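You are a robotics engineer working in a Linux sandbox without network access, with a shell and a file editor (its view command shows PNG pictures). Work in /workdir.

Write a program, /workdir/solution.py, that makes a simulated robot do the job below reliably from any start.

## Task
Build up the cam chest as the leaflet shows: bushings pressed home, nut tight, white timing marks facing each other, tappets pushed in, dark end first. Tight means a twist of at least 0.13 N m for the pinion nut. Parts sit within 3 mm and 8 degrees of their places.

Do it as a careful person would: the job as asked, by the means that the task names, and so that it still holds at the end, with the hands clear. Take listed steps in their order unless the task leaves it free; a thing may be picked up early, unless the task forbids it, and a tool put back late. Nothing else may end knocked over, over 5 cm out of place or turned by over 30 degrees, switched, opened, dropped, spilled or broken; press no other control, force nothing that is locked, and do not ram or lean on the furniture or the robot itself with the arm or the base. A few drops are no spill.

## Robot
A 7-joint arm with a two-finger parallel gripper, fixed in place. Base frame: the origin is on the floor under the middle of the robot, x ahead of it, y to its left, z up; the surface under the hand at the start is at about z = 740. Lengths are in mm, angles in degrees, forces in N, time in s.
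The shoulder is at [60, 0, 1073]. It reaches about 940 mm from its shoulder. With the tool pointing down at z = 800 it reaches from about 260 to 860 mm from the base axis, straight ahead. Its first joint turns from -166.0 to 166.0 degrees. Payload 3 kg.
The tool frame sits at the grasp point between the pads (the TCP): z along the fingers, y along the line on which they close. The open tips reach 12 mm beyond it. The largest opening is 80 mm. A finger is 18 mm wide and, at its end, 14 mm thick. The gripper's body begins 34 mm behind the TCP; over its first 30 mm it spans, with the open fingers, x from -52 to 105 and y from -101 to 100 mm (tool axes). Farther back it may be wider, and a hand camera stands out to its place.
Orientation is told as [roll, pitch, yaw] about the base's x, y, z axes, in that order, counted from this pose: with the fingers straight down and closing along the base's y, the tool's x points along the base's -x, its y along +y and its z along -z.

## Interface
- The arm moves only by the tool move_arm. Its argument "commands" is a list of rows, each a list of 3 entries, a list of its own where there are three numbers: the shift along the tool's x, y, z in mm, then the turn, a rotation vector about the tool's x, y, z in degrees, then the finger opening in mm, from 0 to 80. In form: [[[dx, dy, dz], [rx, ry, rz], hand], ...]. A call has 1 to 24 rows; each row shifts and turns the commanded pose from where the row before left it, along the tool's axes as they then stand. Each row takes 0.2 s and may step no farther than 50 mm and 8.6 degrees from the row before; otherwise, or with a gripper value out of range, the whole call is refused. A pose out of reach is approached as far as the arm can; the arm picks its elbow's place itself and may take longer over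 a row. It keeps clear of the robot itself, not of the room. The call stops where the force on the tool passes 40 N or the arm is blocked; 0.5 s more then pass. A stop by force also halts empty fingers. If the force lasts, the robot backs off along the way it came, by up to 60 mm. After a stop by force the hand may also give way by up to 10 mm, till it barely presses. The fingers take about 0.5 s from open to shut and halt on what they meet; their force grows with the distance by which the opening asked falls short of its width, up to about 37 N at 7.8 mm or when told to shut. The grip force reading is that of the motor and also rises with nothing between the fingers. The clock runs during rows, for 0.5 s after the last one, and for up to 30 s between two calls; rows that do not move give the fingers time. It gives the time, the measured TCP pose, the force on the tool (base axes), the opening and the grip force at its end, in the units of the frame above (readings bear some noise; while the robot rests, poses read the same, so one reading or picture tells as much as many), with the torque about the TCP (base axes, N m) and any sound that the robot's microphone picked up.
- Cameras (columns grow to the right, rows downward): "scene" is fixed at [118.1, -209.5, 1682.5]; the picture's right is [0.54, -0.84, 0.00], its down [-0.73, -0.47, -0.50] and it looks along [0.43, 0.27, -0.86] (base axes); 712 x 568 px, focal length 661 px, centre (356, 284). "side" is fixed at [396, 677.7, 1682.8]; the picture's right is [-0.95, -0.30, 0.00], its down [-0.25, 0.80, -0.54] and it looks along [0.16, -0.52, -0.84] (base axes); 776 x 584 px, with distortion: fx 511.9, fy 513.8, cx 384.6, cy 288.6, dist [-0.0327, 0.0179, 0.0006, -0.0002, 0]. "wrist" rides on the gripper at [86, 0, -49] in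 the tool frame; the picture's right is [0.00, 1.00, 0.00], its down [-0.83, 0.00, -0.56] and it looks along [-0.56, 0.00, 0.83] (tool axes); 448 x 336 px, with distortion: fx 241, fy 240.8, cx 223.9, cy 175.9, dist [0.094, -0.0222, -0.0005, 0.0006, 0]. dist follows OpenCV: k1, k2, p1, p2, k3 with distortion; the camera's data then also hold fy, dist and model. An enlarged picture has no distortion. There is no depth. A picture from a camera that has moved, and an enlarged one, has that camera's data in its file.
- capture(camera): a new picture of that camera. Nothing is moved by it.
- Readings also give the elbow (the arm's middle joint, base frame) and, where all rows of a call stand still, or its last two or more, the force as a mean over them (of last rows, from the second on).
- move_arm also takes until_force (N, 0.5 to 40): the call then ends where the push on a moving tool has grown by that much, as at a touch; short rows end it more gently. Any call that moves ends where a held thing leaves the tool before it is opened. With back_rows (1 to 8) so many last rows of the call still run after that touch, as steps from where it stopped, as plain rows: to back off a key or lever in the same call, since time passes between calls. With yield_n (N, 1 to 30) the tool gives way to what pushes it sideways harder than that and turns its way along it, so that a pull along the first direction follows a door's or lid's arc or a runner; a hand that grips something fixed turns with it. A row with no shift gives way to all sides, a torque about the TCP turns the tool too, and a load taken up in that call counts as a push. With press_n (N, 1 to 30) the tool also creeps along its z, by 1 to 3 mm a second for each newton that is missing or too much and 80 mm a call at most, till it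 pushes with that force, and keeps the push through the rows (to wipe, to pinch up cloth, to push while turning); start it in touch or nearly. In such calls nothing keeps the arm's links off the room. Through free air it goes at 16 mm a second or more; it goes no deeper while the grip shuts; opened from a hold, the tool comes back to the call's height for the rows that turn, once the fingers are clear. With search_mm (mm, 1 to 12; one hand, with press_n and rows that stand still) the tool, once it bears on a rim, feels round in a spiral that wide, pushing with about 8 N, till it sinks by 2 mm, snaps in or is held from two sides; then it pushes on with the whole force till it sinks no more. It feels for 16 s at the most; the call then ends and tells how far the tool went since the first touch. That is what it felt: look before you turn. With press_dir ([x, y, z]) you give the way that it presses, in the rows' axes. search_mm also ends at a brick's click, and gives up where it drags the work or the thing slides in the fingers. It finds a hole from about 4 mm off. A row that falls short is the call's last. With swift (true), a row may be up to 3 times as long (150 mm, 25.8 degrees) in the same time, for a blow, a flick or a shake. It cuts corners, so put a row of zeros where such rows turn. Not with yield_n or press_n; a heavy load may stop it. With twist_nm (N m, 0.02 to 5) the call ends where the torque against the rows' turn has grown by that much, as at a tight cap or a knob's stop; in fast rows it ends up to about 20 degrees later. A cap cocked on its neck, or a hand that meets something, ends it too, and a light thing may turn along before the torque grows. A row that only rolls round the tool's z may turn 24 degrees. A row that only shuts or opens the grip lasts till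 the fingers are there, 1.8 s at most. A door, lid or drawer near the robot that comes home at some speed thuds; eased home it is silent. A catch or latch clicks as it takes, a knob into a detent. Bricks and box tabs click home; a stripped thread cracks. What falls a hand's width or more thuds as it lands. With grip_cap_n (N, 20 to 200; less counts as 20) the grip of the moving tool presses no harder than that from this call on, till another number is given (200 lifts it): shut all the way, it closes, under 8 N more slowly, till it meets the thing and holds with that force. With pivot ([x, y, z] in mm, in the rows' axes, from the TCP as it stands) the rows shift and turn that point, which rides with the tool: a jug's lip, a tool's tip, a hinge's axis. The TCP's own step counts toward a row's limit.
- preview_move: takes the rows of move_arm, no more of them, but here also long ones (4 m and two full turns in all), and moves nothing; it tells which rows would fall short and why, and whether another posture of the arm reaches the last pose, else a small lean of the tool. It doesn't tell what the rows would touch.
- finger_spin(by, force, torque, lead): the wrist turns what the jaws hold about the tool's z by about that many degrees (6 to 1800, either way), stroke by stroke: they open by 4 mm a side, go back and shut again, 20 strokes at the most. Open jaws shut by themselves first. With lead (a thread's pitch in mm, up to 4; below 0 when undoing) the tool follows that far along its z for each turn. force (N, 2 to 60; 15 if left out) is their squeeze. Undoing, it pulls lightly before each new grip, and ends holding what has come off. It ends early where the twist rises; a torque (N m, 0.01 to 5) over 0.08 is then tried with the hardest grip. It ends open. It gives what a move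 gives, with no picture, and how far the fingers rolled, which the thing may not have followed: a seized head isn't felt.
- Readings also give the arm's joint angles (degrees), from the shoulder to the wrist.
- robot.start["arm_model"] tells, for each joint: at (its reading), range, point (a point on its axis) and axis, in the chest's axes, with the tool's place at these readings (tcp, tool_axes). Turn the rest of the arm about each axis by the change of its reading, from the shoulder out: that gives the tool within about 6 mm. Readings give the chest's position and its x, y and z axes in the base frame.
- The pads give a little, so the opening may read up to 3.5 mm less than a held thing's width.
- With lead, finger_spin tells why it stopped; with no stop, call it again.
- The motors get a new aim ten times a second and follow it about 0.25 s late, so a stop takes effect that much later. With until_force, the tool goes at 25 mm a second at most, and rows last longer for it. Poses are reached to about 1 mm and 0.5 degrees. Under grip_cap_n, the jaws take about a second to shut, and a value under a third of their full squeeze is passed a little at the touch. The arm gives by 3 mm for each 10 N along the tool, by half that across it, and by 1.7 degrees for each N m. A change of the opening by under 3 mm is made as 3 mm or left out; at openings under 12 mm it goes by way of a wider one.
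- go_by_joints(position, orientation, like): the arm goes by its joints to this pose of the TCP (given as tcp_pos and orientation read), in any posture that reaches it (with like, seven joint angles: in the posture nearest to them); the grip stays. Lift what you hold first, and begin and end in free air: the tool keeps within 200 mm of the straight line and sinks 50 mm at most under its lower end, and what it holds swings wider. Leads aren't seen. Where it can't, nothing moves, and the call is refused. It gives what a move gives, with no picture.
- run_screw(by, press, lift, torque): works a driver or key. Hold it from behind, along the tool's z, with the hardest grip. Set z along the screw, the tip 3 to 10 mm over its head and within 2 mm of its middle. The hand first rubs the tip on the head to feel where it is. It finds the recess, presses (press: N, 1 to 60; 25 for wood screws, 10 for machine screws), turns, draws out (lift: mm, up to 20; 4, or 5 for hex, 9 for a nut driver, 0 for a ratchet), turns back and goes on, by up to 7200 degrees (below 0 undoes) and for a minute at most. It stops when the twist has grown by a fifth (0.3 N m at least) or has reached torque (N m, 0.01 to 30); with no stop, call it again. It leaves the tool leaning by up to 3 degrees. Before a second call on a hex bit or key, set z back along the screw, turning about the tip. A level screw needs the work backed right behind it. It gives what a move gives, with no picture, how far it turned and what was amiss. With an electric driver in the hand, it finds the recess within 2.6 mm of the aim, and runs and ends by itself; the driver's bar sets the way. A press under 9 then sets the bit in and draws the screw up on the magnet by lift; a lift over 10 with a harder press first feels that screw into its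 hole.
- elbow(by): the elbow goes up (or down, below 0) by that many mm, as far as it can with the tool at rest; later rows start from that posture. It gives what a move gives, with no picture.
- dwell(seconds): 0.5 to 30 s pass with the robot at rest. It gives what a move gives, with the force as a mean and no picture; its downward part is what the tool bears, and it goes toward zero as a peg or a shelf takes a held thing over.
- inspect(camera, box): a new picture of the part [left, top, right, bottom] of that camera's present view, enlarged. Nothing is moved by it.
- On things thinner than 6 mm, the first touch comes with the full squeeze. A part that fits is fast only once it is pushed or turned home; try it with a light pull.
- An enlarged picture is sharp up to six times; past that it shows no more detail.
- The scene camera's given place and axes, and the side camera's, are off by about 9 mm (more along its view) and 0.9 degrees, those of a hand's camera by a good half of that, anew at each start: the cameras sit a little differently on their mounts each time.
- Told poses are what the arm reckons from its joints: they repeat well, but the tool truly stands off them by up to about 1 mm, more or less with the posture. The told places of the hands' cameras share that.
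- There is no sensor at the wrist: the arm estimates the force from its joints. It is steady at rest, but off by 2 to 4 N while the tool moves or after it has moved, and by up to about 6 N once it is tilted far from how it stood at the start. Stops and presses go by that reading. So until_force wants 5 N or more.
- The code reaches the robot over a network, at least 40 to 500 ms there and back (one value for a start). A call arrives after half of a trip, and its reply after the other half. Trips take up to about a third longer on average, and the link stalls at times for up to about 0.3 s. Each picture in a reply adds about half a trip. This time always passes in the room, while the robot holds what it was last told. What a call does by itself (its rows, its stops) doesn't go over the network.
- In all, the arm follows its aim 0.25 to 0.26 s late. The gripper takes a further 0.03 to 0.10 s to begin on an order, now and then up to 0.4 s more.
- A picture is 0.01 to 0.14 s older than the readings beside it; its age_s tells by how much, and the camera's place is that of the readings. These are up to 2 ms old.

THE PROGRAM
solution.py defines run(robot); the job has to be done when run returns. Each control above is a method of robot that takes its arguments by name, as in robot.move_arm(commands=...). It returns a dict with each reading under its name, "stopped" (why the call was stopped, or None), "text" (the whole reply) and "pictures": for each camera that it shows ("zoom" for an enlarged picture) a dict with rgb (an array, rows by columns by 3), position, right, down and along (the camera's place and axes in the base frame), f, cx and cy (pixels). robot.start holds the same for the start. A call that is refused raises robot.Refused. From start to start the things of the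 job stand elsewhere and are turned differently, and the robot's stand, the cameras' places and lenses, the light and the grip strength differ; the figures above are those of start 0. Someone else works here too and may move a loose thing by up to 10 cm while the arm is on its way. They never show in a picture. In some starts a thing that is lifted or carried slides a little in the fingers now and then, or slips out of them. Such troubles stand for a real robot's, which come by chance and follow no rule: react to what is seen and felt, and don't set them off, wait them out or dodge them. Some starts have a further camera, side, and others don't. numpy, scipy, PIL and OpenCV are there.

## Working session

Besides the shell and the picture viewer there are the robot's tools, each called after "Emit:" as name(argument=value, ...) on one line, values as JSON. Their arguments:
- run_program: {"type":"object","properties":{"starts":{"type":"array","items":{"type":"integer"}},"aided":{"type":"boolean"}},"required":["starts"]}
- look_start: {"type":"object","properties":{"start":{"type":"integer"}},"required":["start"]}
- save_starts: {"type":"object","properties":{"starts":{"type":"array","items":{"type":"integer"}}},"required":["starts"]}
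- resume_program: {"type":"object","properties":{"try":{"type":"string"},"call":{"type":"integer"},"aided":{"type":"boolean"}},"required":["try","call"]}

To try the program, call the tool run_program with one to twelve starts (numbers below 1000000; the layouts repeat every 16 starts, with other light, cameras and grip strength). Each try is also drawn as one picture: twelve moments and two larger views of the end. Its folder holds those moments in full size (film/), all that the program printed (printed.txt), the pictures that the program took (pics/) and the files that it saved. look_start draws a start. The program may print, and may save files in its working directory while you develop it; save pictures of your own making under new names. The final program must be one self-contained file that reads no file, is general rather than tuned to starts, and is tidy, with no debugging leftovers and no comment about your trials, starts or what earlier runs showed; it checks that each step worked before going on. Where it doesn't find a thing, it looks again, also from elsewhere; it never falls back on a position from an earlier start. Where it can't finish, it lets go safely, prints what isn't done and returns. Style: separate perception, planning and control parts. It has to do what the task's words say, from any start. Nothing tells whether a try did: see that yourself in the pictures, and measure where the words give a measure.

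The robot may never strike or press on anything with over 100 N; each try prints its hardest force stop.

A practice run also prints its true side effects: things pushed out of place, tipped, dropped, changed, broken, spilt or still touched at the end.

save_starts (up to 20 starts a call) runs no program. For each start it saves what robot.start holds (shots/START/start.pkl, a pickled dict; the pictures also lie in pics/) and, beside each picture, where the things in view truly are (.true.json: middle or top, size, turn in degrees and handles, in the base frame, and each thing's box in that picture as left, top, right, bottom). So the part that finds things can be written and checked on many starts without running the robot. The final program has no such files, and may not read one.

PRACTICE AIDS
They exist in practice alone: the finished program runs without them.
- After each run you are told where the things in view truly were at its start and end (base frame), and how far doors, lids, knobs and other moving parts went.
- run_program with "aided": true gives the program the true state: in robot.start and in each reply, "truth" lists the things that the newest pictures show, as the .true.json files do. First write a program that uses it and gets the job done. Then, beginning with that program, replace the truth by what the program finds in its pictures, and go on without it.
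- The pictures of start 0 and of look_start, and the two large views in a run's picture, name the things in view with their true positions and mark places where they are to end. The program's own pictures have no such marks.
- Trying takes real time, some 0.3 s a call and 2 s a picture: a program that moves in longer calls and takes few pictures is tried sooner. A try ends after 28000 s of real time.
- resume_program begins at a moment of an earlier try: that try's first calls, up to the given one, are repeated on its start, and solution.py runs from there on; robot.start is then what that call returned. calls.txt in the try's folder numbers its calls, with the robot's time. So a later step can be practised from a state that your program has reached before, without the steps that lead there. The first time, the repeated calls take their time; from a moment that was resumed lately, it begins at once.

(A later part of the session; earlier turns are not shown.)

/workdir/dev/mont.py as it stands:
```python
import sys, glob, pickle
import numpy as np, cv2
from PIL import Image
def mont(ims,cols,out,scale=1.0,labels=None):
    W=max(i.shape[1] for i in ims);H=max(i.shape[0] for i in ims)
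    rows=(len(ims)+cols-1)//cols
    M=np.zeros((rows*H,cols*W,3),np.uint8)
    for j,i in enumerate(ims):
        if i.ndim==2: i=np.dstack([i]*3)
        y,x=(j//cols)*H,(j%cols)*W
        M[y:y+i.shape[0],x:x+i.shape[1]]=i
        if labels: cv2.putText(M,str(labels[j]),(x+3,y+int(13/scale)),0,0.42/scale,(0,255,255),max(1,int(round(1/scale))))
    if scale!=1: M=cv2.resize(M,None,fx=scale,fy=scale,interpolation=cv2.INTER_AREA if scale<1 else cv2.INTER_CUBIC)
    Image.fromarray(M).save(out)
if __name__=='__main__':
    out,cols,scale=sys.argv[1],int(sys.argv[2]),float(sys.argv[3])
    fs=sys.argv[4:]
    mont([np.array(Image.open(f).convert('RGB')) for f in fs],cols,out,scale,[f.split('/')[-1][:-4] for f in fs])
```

View /workdir/pics/t.png

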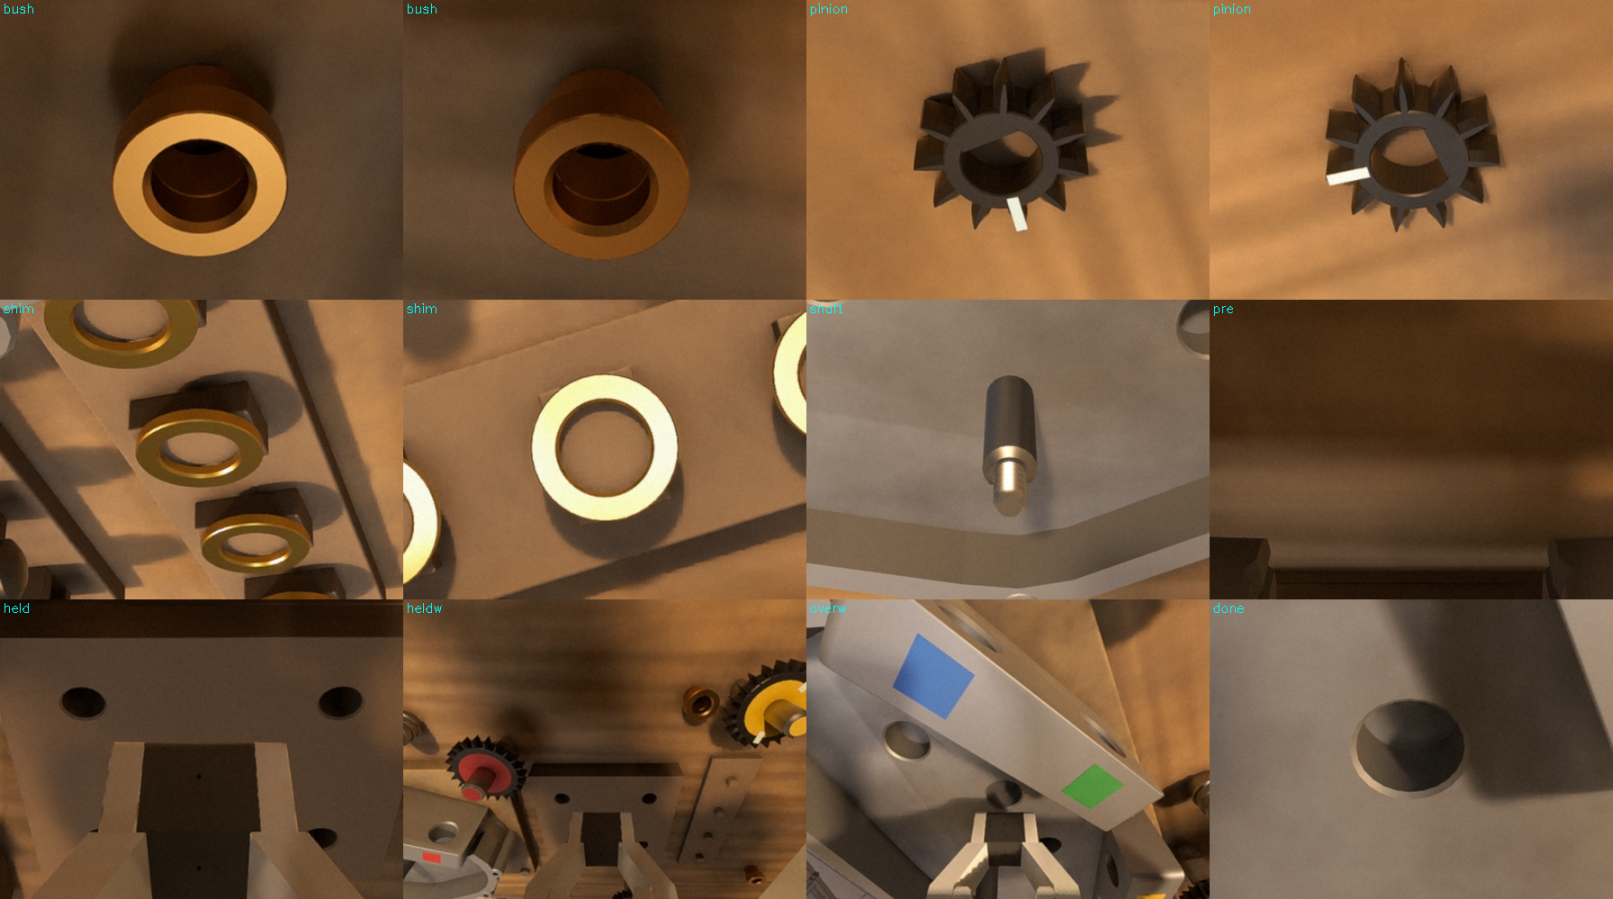

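```bash
cd /workdir && ls -la . src dev runs && wc -l src/*.py dev/*.py
```

```text
.:
total 68
drwxr-xr-x  8 agent agent  4096 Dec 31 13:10 .
drwxr-xr-x 22 root  root   4096 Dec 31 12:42 ..
drwxr-xr-x  2 agent agent  4096 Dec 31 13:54 dev
drwxr-xr-x  2 agent agent  4096 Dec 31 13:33 pics
drwxr-xr-x 22 agent agent  4096 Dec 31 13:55 runs
drwxr-xr-x 26 agent agent  4096 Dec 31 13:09 shots
-rw-r--r--  1 agent agent 26221 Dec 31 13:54 solution.py
drwxr-xr-x  2 agent agent  4096 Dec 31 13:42 src
drwxr-xr-x  3 agent agent  4096 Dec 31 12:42 start0

dev:
total 68
drwxr-xr-x 2 agent agent 4096 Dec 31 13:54 .
drwxr-xr-x 8 agent agent 4096 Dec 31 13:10 ..
-rw-r--r-- 1 agent agent 2771 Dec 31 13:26 base0.py
-rw-r--r-- 1 agent agent 3969 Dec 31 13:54 ctl0.py
-rw-r--r-- 1 agent agent 1171 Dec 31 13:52 lib.py
-rw-r--r-- 1 agent agent 1141 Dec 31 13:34 m1.py
-rw-r--r-- 1 agent agent 2068 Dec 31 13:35 m2.py
-rw-r--r-- 1 agent agent 2561 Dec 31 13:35 m3.py
-rw-r--r-- 1 agent agent 3078 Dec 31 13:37 m4.py
-rw-r--r-- 1 agent agent 1693 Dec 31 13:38 m5.py
-rw-r--r-- 1 agent agent 5303 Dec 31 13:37 meas.py
-rw-r--r-- 1 agent agent  908 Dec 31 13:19 mont.py
-rw-r--r-- 1 agent agent 1147 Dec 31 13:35 par5.pkl
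-rw-r--r-- 1 agent agent  564 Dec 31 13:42 t1.py
-rw-r--r-- 1 agent agent 1760 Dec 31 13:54 x_1.py
-rw-r--r-- 1 agent agent  610 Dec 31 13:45 x_survey.py

runs:
total 88
drwxr-xr-x 22 agent agent 4096 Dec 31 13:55 .
drwxr-xr-x  8 agent agent 4096 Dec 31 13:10 ..
drwxr-xr-x  4 agent agent 4096 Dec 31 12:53 002_start0
drwxr-xr-x  4 agent agent 4096 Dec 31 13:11 004_start1
drwxr-xr-x  4 agent agent 4096 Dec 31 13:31 005_start0
drwxr-xr-x  4 agent agent 4096 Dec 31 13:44 006_start4
drwxr-xr-x  4 agent agent 4096 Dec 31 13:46 007_start16
drwxr-xr-x  4 agent agent 4096 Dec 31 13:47 007_start17
drwxr-xr-x  4 agent agent 4096 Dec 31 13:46 007_start2
drwxr-xr-x  4 agent agent 4096 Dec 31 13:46 007_start3
drwxr-xr-x  4 agent agent 4096 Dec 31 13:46 007_start5
drwxr-xr-x  4 agent agent 4096 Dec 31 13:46 007_start6
drwxr-xr-x  4 agent agent 4096 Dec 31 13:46 007_start7
drwxr-xr-x  4 agent agent 4096 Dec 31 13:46 007_start8
drwxr-xr-x  4 agent agent 4096 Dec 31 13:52 008_start10
drwxr-xr-x  4 agent agent 4096 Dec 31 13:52 008_start11
drwxr-xr-x  4 agent agent 4096 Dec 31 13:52 008_start12
drwxr-xr-x  4 agent agent 4096 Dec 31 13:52 008_start13
drwxr-xr-x  4 agent agent 4096 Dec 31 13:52 008_start14
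drwxr-xr-x  4 agent agent 4096 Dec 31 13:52 008_start15
drwxr-xr-x  4 agent agent 4096 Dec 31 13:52 008_start9
drwxr-xr-x  4 agent agent 4096 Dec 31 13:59 009_start12

src:
total 36
drwxr-xr-x 2 agent agent 4096 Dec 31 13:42 .
drwxr-xr-x 8 agent agent 4096 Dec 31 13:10 ..
-rw-r--r-- 1 agent agent 5596 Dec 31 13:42 a_geometry.py
-rw-r--r-- 1 agent agent 5105 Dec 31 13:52 b_drawings.py
-rw-r--r-- 1 agent agent 9791 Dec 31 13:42 c_perception.py
  166 src/a_geometry.py
  109 src/b_drawings.py
  197 src/c_perception.py
   48 dev/base0.py
   61 dev/ctl0.py
   21 dev/lib.py
   11 dev/m1.py
   35 dev/m2.py
   40 dev/m3.py
   32 dev/m4.py
   25 dev/m5.py
   80 dev/meas.py
   18 dev/mont.py
    8 dev/t1.py
   21 dev/x_1.py
   10 dev/x_survey.py
  882 total
```

```bash
cd /workdir && cat src/a_geometry.py src/b_drawings.py
```

```text
"""Builds up the cam chest: bushings, worm, pinion, nut, cam gears, shims and tappets.

The file has five parts: geometry, the drawings of the parts, perception, planning and control;
the job at its end puts them together. Lengths are in mm, angles in degrees, forces in N.
"""
import itertools
from dataclasses import dataclass, field

import cv2
import numpy as np
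from scipy import ndimage
from scipy.optimize import least_squares
from scipy.spatial.transform import Rotation

# ======================================================================================
# Geometry
# ======================================================================================

EX, EY, EZ = np.eye(3)
DOWN = np.diag([-1.0, 1.0, -1.0])


def vec(*values):
    return np.array(values, float)


def norm(v):
    return np.linalg.norm(v, axis=-1)


def unit(v):
    v = np.asarray(v, float)
    return v / np.maximum(norm(v), 1e-12)[..., None]


def wrap(angle, period=360.0):
    return (angle + period / 2) % period - period / 2


def heading(v):
    return float(np.degrees(np.arctan2(v[1], v[0])))


def level(angle):
    """The level unit vector with that heading."""
    a = np.radians(angle)
    return np.stack([np.cos(a), np.sin(a), np.zeros_like(a)], -1)


def angle_between(a, b):
    return float(np.degrees(np.arccos(np.clip(unit(a) @ unit(b), -1, 1))))


def turn(rotvec):
    """The matrix of a rotation vector in degrees."""
    return cv2.Rodrigues(np.radians(np.asarray(rotvec, float)))[0]


def turn_of(matrix):
    return Rotation.from_matrix(matrix).as_rotvec(degrees=True)


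def yawed(angle):
    return turn(angle * EZ)


def swing(a, b):
    """The smallest rotation that takes direction a to direction b."""
    axis = np.cross(a, b)
    if norm(axis) < 1e-9:
        axis = np.cross(a, EX if abs(a[0]) < 0.9 else EY)
    return turn(unit(axis) * angle_between(a, b))


class Pose:
    """A place p and axes R (as columns)."""

    def __init__(self, p=(0, 0, 0), R=np.eye(3)):
        self.p, self.R = np.array(p, float), np.array(R, float)

    def __matmul__(self, other):
        if isinstance(other, Pose):
            return Pose(self @ other.p, self.R @ other.R)
        return np.asarray(other, float) @ self.R.T + self.p

    def inverse(self):
        return Pose(-self.p @ self.R, self.R.T)

    def local(self, points):
        return (np.asarray(points, float) - self.p) @ self.R

    def shifted(self, by):
        return Pose(self.p + by, self.R)

    def raised(self, by):
        return self.shifted(by * EZ)

    def turned(self, rotation, about):
        return Pose(about + rotation @ (self.p - about), rotation @ self.R)

    def towards(self, other, share):
        return Pose(self.p + share * (other.p - self.p),
                    self.R @ turn(share * turn_of(self.R.T @ other.R)))

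    @property
    def axis(self):
        return self.R[:, 2]

    @property
    def yaw(self):
        return heading(swing(self.axis, EZ) @ self.R[:, 0])


def hand_down(place, yaw):
    """The tool's pose with the fingers straight down."""
    return Pose(place, yawed(yaw) @ DOWN)


class Kinematics:
    """The arm's joints, for choosing poses that it reaches with its elbow up."""

    def __init__(self, start):
        model = start["arm_model"]
        chest = Pose(start["chest position"], np.array(start["chest axes"]).T)
        self.at = np.array(model["at"], float)
        self.low, self.high = np.array(model["range"], float).T
        self.points = chest @ model["point"]
        self.axes = unit(np.array(model["axis"]) @ chest.R.T)
        self.tool = chest @ Pose(model["tcp"], Rotation.from_matrix(np.array(model["tool_axes"]).T).as_matrix())
        self.shoulder = self.points[0]

    def forward(self, joints):
        """The tool's pose, and a point and the direction of each joint's axis."""
        R, p = np.eye(3), np.zeros(3)
        points, axes = np.empty((7, 3)), np.empty((7, 3))
        for i, change in enumerate(joints - self.at):
            points[i], axes[i] = R @ self.points[i] + p, R @ self.axes[i]
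            R = R @ turn(self.axes[i] * change)
            p = points[i] - R @ self.points[i]
        return Pose(p, R) @ self.tool, points, axes

    def solve(self, pose, seed=None):
        """Joint angles for a pose: the nearest to a seed, else with the elbow up. None if out of reach."""
        pull = vec(0, 0, 0.5, 0, 0.05, 0, 0) if seed is None else np.zeros(7)
        if seed is None:
            bearing = heading(pose.p - 200 * pose.axis - self.shoulder)
            roll = heading(swing(pose.axis, -EZ) @ -pose.R[:, 0])
            seed = vec(bearing, 20, 0, 115, 0, 45, bearing - roll)
        joints = np.array(seed, float)
        for count in range(24):
            now, points, axes = self.forward(joints)
            error = np.r_[(pose.p - now.p) / 300, cv2.Rodrigues(pose.R @ now.R.T)[0].ravel()]
            if norm(error) < 3e-4:
                middle = (self.low + self.high) / 2
                return middle + wrap(joints - middle)
            J = np.c_[np.cross(axes, now.p - points) / 300, axes].T
            wish = -np.radians(joints) * pull * (count < 8)
            step = np.degrees(wish + J.T @ np.linalg.solve(J @ J.T + 1e-4 * np.eye(6), error - J @ wish))
            joints += step * min(1.0, 25 / np.abs(step).max())
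        return None

    def margin(self, joints):
        """Degrees left to the nearest joint stop or to a stretched elbow."""
        if joints is None:
            return -np.inf
        return min((joints - self.low).min(), (self.high - joints).min(), joints[3] - 38)


# ======================================================================================
# Drawings: the measures of the chest and the parts, and the edges that a camera sees of them
# ======================================================================================

def ring(centre, radius, ex=EX, ey=EY, spacing=1.5):
    """Points and tangents along a circle, as an array (n, 2, 3)."""
    count = max(12, int(2 * np.pi * radius / spacing))
    a = ((np.arange(count) + 0.5) * 2 * np.pi / count)[:, None]
    return np.stack([centre + radius * (np.cos(a) * ex + np.sin(a) * ey), np.cos(a) * ey - np.sin(a) * ex], 1)


def stroke(a, b, spacing=1.5):
    """Points and tangents along a straight edge."""
    a, b = np.asarray(a, float), np.asarray(b, float)
    count = max(2, int(norm(b - a) / spacing))
    share = ((np.arange(count) + 1) / (count + 1))[:, None]
    return np.stack([a + share * (b - a), np.tile(unit(b - a), (count, 1))], 1)


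def polygon(corners, spacing=1.5):
    return np.vstack([stroke(corners[i - 1], corners[i], spacing) for i in range(len(corners))])


def placed(edges, pose):
    return np.stack([pose @ edges[:, 0], edges[:, 1] @ pose.R.T], 1)


class Box:
    """A solid box between two corners, given in some frame."""

    def __init__(self, low, high, frame=Pose()):
        low, high = np.array(low, float), np.array(high, float)
        self.frame, self.half = frame @ Pose((low + high) / 2), np.abs(high - low) / 2

    def moved(self, pose):
        return Box(-self.half, self.half, pose @ self.frame)

    def distance(self, points):
        over = np.abs(self.frame.local(points)) - self.half
        return norm(np.maximum(over, 0)) + np.minimum(over.max(-1), 0)

    def hides(self, points, eye, grow=0.0):
        """Which points the box hides from the eye."""
        start = self.frame.local(points)
        way = self.frame.local(eye) - start + 1e-9
        a, b = (-self.half - grow - start) / way, (self.half + grow - start) / way
        enter, leave = np.minimum(a, b).max(-1), np.maximum(a, b).min(-1)
        return (enter < leave) & (leave > 0) & (enter < 1)

    def skin(self, spacing):
        """Points all over the box's faces."""
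        steps = [np.linspace(-h, h, int(np.ceil(2 * h / spacing)) + 1) for h in self.half]
        grid = np.stack(np.meshgrid(*steps), -1).reshape(-1, 3)
        return self.frame @ grid[(np.abs(grid) > self.half - 1e-6).any(1)]


def unhidden(edges, eye, boxes, grow=0.0):
    for box in boxes:
        edges = edges[~box.hides(edges[:, 0], eye, grow)]
    return edges


class Chest:
    """The cam chest. Its frame lies on the bench between the two middle bores, x towards the leaflet."""

    FLOOR, WALL_TOP, BLOCK_TOP, PLATE_TOP = 38.0, 71.6, 74.7, 12.0
    BORE_RADIUS, GUIDE_HEIGHT, GUIDE_INNER, GUIDE_OUTER = 10.2, 56.1, 36.4, 60.2
    SEATS = {
        "red": Pose((21.47, 79.88, 0), yawed(-22.5)),
        "yellow": Pose((0, 28.05, 0), yawed(-22.5)),
        "green": Pose((0, -28.05, 0), yawed(22.5)),
        "blue": Pose((21.47, -79.88, 0), yawed(22.5)),
    }
    SHAFT = vec(41.3, 19.8, 0)
    SHAFT_TOP = 92.9
    BOSSES = [(22.9, -130.9), (64.8, -107.9), (101.9, 19.5), (65.6, 106.3), (22.9, 130.9)]
    WALL = [(-6, -121), (22, -128), (44, -122), (63, -107), (72, -88), (96, 10), (96, 28), (63, 107), (44, 122),
            (22, 128), (-6, 121)]

    def __init__(self):
        self.patches = {name: seat @ vec(-48.3, 0, self.BLOCK_TOP) for name, seat in self.SEATS.items()}
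        self.blocks = [Box((-self.GUIDE_OUTER, -24 * side, 0), (-self.GUIDE_INNER, 78 * side, self.BLOCK_TOP),
                           self.SEATS[name]) for name, side in (("yellow", 1), ("green", -1))]
        self.walls = []
        for a, b in itertools.pairwise(np.array(self.WALL, float)):
            frame = Pose((*a, 0), yawed(heading(b - a)))
            self.walls.append(Box((-1, -5, 0), (norm(b - a) + 1, 5, self.WALL_TOP), frame))
        self.shaft = Box((-6.5, -6.5, 0), (6.5, 6.5, self.SHAFT_TOP), Pose(self.SHAFT))
        square = [vec(-48.3 + 7.1 * a, 7.1 * b, self.BLOCK_TOP) for a, b in ((1, 1), (1, -1), (-1, -1), (-1, 1))]
        self.top = np.vstack([placed(polygon(square), seat) for seat in self.SEATS.values()]
                             + [ring(vec(x, y, self.WALL_TOP), 2.58, spacing=0.8) for x, y in self.BOSSES])
        self.empty_bores = set(self.SEATS)

    def edges(self, eye):
        bores = [ring(self.SEATS[name].p + self.FLOOR * EZ, self.BORE_RADIUS) for name in sorted(self.empty_bores)]
        return np.vstack([self.top] + [unhidden(bore, eye, self.blocks + self.walls + [self.shaft], 1) for bore in bores])


TOLD_CAMERA = Pose((86, 0, -48.7), np.array([[0, 1, 0], [-0.8268, 0, -0.5625], [-0.5625, 0, 0.8268]]).T)


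def finger_boxes(opening):
    """The two fingers in the tool's frame: each is thin at its end and thicker at its root."""
    half = opening / 2
    return [box for side in (1, -1) for box in (
        Box((-9, side * half, -10), (9, side * (half + 14), 12)),
        Box((-10.5, side * (half + 1), -34), (10.5, side * (half + 26), -10)))]
```

```bash
cd /workdir && cat src/c_perception.py dev/ctl0.py dev/lib.py
```

```text
# ======================================================================================
# Perception
# ======================================================================================

class Mount:
    """How the hand camera truly sits, counted from its told place."""

    def __init__(self):
        self.error = Pose()


class View:
    """One undistorted picture of the hand camera."""

    def __init__(self, picture, mount, opening):
        self.rgb = np.asarray(picture["rgb"], np.uint8)
        axes = np.array([picture["right"], picture["down"], picture["along"]], float).T
        self.told = Pose(picture["position"], Rotation.from_matrix(axes).as_matrix())
        self.mount = mount
        self.f = float(picture["f"])
        self.centre = vec(picture["cx"], picture["cy"]) - 0.5
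        self.size = vec(self.rgb.shape[1], self.rgb.shape[0])
        self.fingers = [box.moved(self.told @ TOLD_CAMERA.inverse()) for box in finger_boxes(opening)]
        self._smooth = None

    @property
    def smooth(self):
        if self._smooth is None:
            self._smooth = cv2.GaussianBlur(self.rgb.astype(np.float32), (0, 0), 0.8)
        return self._smooth

    @property
    def camera(self):
        return self.told @ self.mount.error

    def project(self, points):
        local = self.camera.local(points)
        return self.centre + self.f * local[..., :2] / np.maximum(local[..., 2:], 1.0)

    def shows(self, pixels, border=3):
        return ((pixels >= border) & (pixels <= self.size - 1 - border)).all(-1)

    def scale(self, point):
        """Pixels per mm at that point."""
        return self.f / max(self.camera.local(point)[2], 1.0)

    def onto_level(self, pixels, height):
        camera = self.camera
        flat = (np.asarray(pixels, float) - self.centre) / self.f
        rays = np.concatenate([flat, np.ones_like(flat[..., :1])], -1) @ camera.R.T
        return camera.p + rays * (height - camera.p[2]) / np.minimum(rays[..., 2:], -1e-3)

    def sample(self, pixels):
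        """The colours at an array (rows, columns, 2) of pixels."""
        return cv2.remap(self.smooth, pixels.astype(np.float32), None, cv2.INTER_LINEAR, borderMode=cv2.BORDER_REPLICATE)

    def trace(self, shape, pose, screens=()):
        """The shape's visible edges: their points, their pixels and their normals in the picture."""
        eye = self.camera.p
        edges = unhidden(placed(shape.edges(pose.local(eye)), pose), eye, [*self.fingers, *screens], 0.7)
        pixels = self.project(edges[:, 0])
        along = unit(self.project(edges[:, 0] + 0.05 * edges[:, 1]) - pixels)
        keep = self.shows(pixels)
        return edges[keep, 0], pixels[keep], along[keep, ::-1] * (-1, 1)

    def nearest_edges(self, pixels, normals, reach):
        """Along each normal, the offset of the likeliest edge within about `reach` pixels, and a weight for it."""
        step = 0.5 if reach < 3 else 1.0
        offsets = np.arange(-np.ceil(2.5 * reach + 2), np.ceil(2.5 * reach + 2) + 0.1, step)
        line = pixels[:, None] + offsets[:, None] * normals[:, None]
        aside = 1.5 * normals[:, None, ::-1] * (-1, 1)
        left, middle, right = self.sample(line - aside), self.sample(line), self.sample(line + aside)
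        profile = (left + middle + right) / 3
        across = norm(profile[:, 2:] - profile[:, :-2]) / (2 * step)
        along = norm(right - left)[:, 1:-1] / 3
        faint = 2.0 + 0.025 * norm(profile[:, 1:-1])
        strength = across ** 2 / (across ** 2 + 3 * along ** 2 + faint ** 2)
        peak = (across[:, 1:-1] >= across[:, :-2]) & (across[:, 1:-1] > across[:, 2:])
        weights = peak * strength[:, 1:-1] * np.exp(-0.5 * (offsets[2:-2] / reach) ** 2)
        rows, best = np.arange(len(pixels)), weights.argmax(1)
        a, b, c = (across[rows, best + k] for k in range(3))
        return offsets[best + 2] + 0.5 * step * np.clip((a - c) / np.minimum(a - 2 * b + c, -1e-6), -1, 1), weights[rows, best]

    def misfit(self, shape, pose, reach, screens=()):
        """Edge points, the directions in which the picture would shift them, by how many mm, and weights."""
        points, pixels, normals = self.trace(shape, pose, screens)
        if len(points) == 0:
            return np.zeros((0, 3)), np.zeros((0, 3)), np.zeros(0), np.zeros(0)
        camera = self.camera
        scales = self.f / camera.local(points)[:, 2]
        offsets, weights = self.nearest_edges(pixels, normals, max(0.9, reach * scales.mean()))
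        depthward = -((pixels - self.centre) * normals).sum(1) / self.f
        return points, np.c_[normals, depthward] @ camera.R.T, offsets / scales, weights


def motion_rows(points, directions, about):
    """How far a shift (mm) and a turn (degrees) about a point carry each point along its direction."""
    return np.c_[directions, np.radians(np.cross(points - about, directions))]


def fit_pose(shape, pose, views, reaches, freedom, screens=(), about=None):
    """Moves a shape onto the edges in the views. Freedom: how far it may shift and turn in each base axis.

    Gives the pose and the share of the shape's edges that the pictures bear out.
    """
    about = pose.p if about is None else about
    stiffness = np.diag(1 / np.maximum(np.array(freedom, float), 1e-4) ** 2)
    moved, support = np.zeros(6), 0.0
    for reach in reaches:
        points, directions, gaps, weights = map(np.concatenate, zip(*(v.misfit(shape, pose, reach, screens) for v in views)))
        if len(points) < 10:
            return pose, 0.0
        rows = motion_rows(points, directions, about + moved[:3])
        weighted = rows.T * weights / (3 * reach) ** 2
        step = np.linalg.solve(weighted @ rows + stiffness, weighted @ gaps - stiffness @ moved)
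        pose = pose.turned(turn(step[3:]), about + moved[:3]).shifted(step[:3])
        moved, support = moved + step, float(weights.mean())
    return pose, support


def calibrate_roughly(chest, pose, sightings, mount):
    """Makes the chest's poses as spotted in single views agree, by moving the camera's mount."""
    marks = np.array([*chest.patches.values(), *(vec(x, y, chest.WALL_TOP) for x, y in chest.BOSSES)])
    seen = [(view, view.project(spotted @ marks)) for view, spotted in sightings]

    def unpack(x):
        mount.error = Pose(x[4:7], turn(x[7:]))
        return Pose(pose.p + x[:3], yawed(x[3]) @ pose.R)

    def misses(x):
        points = unpack(x) @ marks
        return np.concatenate([(view.project(points) - pixels).ravel() for view, pixels in seen]
                              + [x / vec(20, 20, 10, 5, 8, 8, 8, 0.7, 0.7, 0.7)])

    return unpack(least_squares(misses, np.zeros(10), loss="soft_l1").x)


def calibrate(chest, pose, views, mount):
    """Fits the chest's pose and the camera's mount together to views from several sides."""
    stiffness = np.diag(1 / vec(20, 20, 5, 1e-3, 1e-3, 5, 8, 8, 8, 1, 1, 1) ** 2)
    support = 0.0
    for reach in (2, 1.5, 1, 1, 0.7, 0.5, 0.4, 0.4):
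        rows, gaps, weights = [], [], []
        for view in views:
            points, directions, gap, weight = view.misfit(chest, pose, reach)
            camera = view.camera
            rows.append(np.c_[motion_rows(points, directions, pose.p),
                              -motion_rows(camera.local(points), directions @ camera.R, 0)])
            gaps.append(gap)
            weights.append(weight)
        rows, gaps, weights = np.vstack(rows), np.concatenate(gaps), np.concatenate(weights)
        weighted = rows.T * weights / (3 * reach) ** 2
        step = np.linalg.solve(weighted @ rows + stiffness, weighted @ gaps)
        pose = pose.turned(turn(step[3:6]), pose.p).shifted(step[:3])
        mount.error = mount.error @ Pose(step[6:9], turn(step[9:]))
        support = float(weights.mean())
    return pose, support


HUES = {"red": (-16, 11), "yellow": (36, 62), "green": (75, 165), "blue": (190, 265)}


def colour_mask(rgb, name):
    hue, saturation, value = cv2.split(cv2.cvtColor(np.asarray(rgb, np.float32) / 255, cv2.COLOR_RGB2HSV))
    low, high = HUES[name]
    vivid = {"red": 0.5, "yellow": 0.55, "green": 0.25, "blue": 0.2}[name]
    return (np.abs(wrap(hue - (low + high) / 2)) < (high - low) / 2) & (saturation > vivid) & (value > 0.1)


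def colour_spots(view, name, height, smallest, largest):
    """Where spots of that colour and area (in square mm) would lie at that height."""
    _, _, stats, middles = cv2.connectedComponentsWithStats(colour_mask(view.smooth, name).astype(np.uint8))
    spots = view.onto_level(middles[1:], height)
    return [spot for spot, area in zip(spots, stats[1:, cv2.CC_STAT_AREA])
            if smallest < area / view.scale(spot) ** 2 < largest]


def spot_chest(chest, view, bench):
    """The chest's rough pose from the pattern of its four coloured patches, or None."""
    spots = {name: colour_spots(view, name, bench + chest.BLOCK_TOP, 40, 450) for name in HUES}
    best, best_count = None, 2.2
    for first, second in itertools.combinations(HUES, 2):
        span = chest.patches[second] - chest.patches[first]
        for a, b in itertools.product(spots[first], spots[second]):
            if abs(norm(b - a) / norm(span) - 1) < 0.12:
                R = yawed(heading(b - a) - heading(span))
                pose = Pose((a + b) / 2 - R @ (chest.patches[first] + span / 2), R)
                count = sum(np.exp(-(norm(np.array(spots[name]) - pose @ patch).min() / 14) ** 2)
                            for name, patch in chest.patches.items() if spots[name])
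                if count > best_count:
                    best, best_count = pose, count
    if best is None:
        return None
    pose, support = fit_pose(chest, best, [view], (5, 4, 3, 2, 1.5, 1, 1), (20, 20, 20, 0, 0, 5))
    return pose if support > 0.4 else None

import pickle, time
class Arm:
    def __init__(s,robot):
        s.robot=robot; s.K=Kinematics(robot.start); s.take(robot.start); s.aim=s.pose; s.grip=80.; s.log=[]; s.mount=Mount()
    def take(s,rep):
        s.last=rep; s.pose=Pose(rep['tcp_pos'],Rotation.from_euler('xyz',rep['orientation'],degrees=True).as_matrix()@DOWN); s.q=np.array(rep['joint angles'])
        if rep['stopped']: print('STOP',rep['stopped'])
        if 'commanded pose is now' in rep['text']: s.aim=s.pose
        return rep
    def err(s): return (s.pose.p-s.aim.p).round(1),turn_of(s.pose.R@s.aim.R.T).round(1)
    def line(s,pose,step=45,tu=8,extra=0,**kw):
        n=int(max(1,np.ceil(norm(pose.p-s.aim.p)/step),np.ceil(norm(turn_of(s.aim.R.T@pose.R))/tu)))
        W=[s.aim.towards(pose,i/n) for i in range(n+1)]+[pose]*extra
        for i in range(0,n+extra,24):
            w=W[i:i+25]; s.aim=w[-1]
            rep=s.take(s.robot.move_arm(commands=[[a.local(b.p).tolist(),turn_of(a.R.T@b.R).tolist(),s.grip] for a,b in zip(w,w[1:])],**kw))
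            if rep['stopped']: break
        return rep
    def jump(s,pose):
        q=s.K.solve(pose)
        if s.K.margin(q)<1: print('unreachable',pose.p,q); return False
        t=s.last['clock']
        try: rep=s.robot.go_by_joints(position=pose.p.tolist(),orientation=Rotation.from_matrix(pose.R@DOWN).as_euler('xyz',degrees=True).tolist(),like=q.tolist())
        except s.robot.Refused as e: print('REFUSED',e); return False
        s.aim=pose; s.take(rep); print('jump',round(s.last['clock']-t,1),*s.err(),(s.q-q).round(),q.round(), rep['text'].split('clock')[0]); return True
    def shot(s,tag,u=224,v=168,k=1):
        w,h=224/k,168/k; u=np.clip(u,w,448-w); v=np.clip(v,h,336-h)
        rep=s.robot.inspect(camera='wrist',box=[float(x) for x in(u-w,v-h,u+w,v+h)]); pic=rep['pictures']['zoom']
        s.log.append(dict(tag=tag,pic=pic,p=s.pose.p,R=s.pose.R,q=s.q,opening=s.last['opening'],truth=rep.get('truth')))
        return View(pic,s.mount,s.last['opening'])
    def zoom(s,tag,P,k):
        l=(s.pose@TOLD_CAMERA@s.mount.error).local(P); x=l[:2]/l[2]; r2=x@x; u,v=vec(223.9,175.9)+241*x*(1+.094*r2-.0222*r2*r2)
        return s.shot(tag,u,v,k)
    def look(s,P,dist,yaw,pitch=0):
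        R=yawed(yaw)@turn(pitch*EY)@DOWN; return s.at(P-dist*(R@TOLD_CAMERA.axis),R)
    def at(s,eye,R):
        ok=s.jump(Pose(eye-R@TOLD_CAMERA.p,R))
        return ok
    def save(s,name='log.pkl',**kw): pickle.dump(dict(log=s.log,mount=(s.mount.error.p,s.mount.error.R),**kw),open(name,'wb'))
def begin(robot):
    a=Arm(robot); ch=Chest(); sc=robot.start['pictures']['scene']; g=sc['position']+sc['along']*(740-sc['position'][2])/sc['along'][2]
    b0=heading(g-a.K.shoulder)
    for db in (0,-35,35):
        b=b0+db; a.at(vec(60,0,1120)+400*level(b),yawed(b)@turn(12*EY)@DOWN); pose=spot_chest(ch,a.shot('find'),740)
        if pose is not None: break
    print('chest',g.round(),pose.p,pose.yaw)
    views=[]; wide=[]; C=pose@vec(10,0,60)
    for yaw,pitch,dist in [(0,30,300),(-80,0,240),(0,0,200),(90,0,240),(170,0,220),(160,28,300)]:
        if a.look(C,dist,pose.yaw+yaw,pitch):
            wide.append(a.zoom('wide',C,1.15))
            views+=[a.zoom('cal',pose@vec(10,y,60),2.2) for y in(-60,60)]
    S=[(v,spot_chest(ch,v,740)) for v in wide]; print([p is not None for v,p in S]); pose=calibrate_roughly(ch,pose,[x for x in S if x[1]],a.mount)
    pose,sup=calibrate(ch,pose,views,a.mount); print('cal',pose.p,pose.yaw,sup,a.mount.error.p,turn_of(a.mount.error.R))
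    return a,ch,pose
def st(a,tag=''): l=a.last; print(tag,'t',l['clock'],'p',a.pose.p,'err',*a.err(),'F',l['contact_force'],'M',l['moment'],'op',l['opening'],l['finger_force'],l['text'].split('clock')[0],{k:v for k,v in l.items() if 'sound' in k or 'heard' in k})
def settle(a,pose):
    for i in range(5):
        e=pose.p-a.pose.p
        if norm(e)<.3: break
        a.line(a.aim.shifted(e),extra=1); print('   settle',(a.pose.p-pose.p).round(2),*a.err())
import glob,pickle,time,json,sys,os
for f in sorted(glob.glob('/workdir/src/[a-z]*.py')): exec(compile(open(f).read(),f,'exec'))
from mont import mont
np.set_printoptions(suppress=True,precision=2,linewidth=160)
SURV=sorted(glob.glob('/workdir/runs/00[678]_start*'),key=lambda r:int(r.split('start')[1])%16)
def load(run):
    D=pickle.load(open(run+'/log.pkl','rb')); m=Mount(); m.error=Pose(*D['mount'])
    Vs=[View(l['pic'],m,l['opening']) for l in D['log']]
    for v,l in zip(Vs,D['log']): v.tag=l['tag']
    cp=Pose(*D['chest'])
    if run in SURV: cp=cp.raised(.8)
    return Vs,D['log'],cp,m
def mosaic(Vs,cp,z,res,X=(-330,400),Y=(-560,600)):
    xs=np.arange(X[1],X[0],-res); ys=np.arange(Y[1],Y[0],-res)
    P=cp@np.stack([*np.meshgrid(xs,ys,indexing='ij'),np.full((len(xs),len(ys)),z)],-1)
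    out=np.zeros(P.shape,np.uint8); best=np.full(P.shape[:2],1e9)
    for v in Vs:
        uv=v.project(P); d=norm((P-v.camera.p)[...,:2]); l=v.camera.local(P)
        ok=v.shows(uv)&(d<best)&~((l[...,1]/l[...,2]>.3)&(np.abs(l[...,0]/l[...,2])>.27))
        im=cv2.remap(v.rgb,uv.astype(np.float32),None,cv2.INTER_LINEAR); out[ok]=im[ok]; best[ok]=d[ok]
    return out
```

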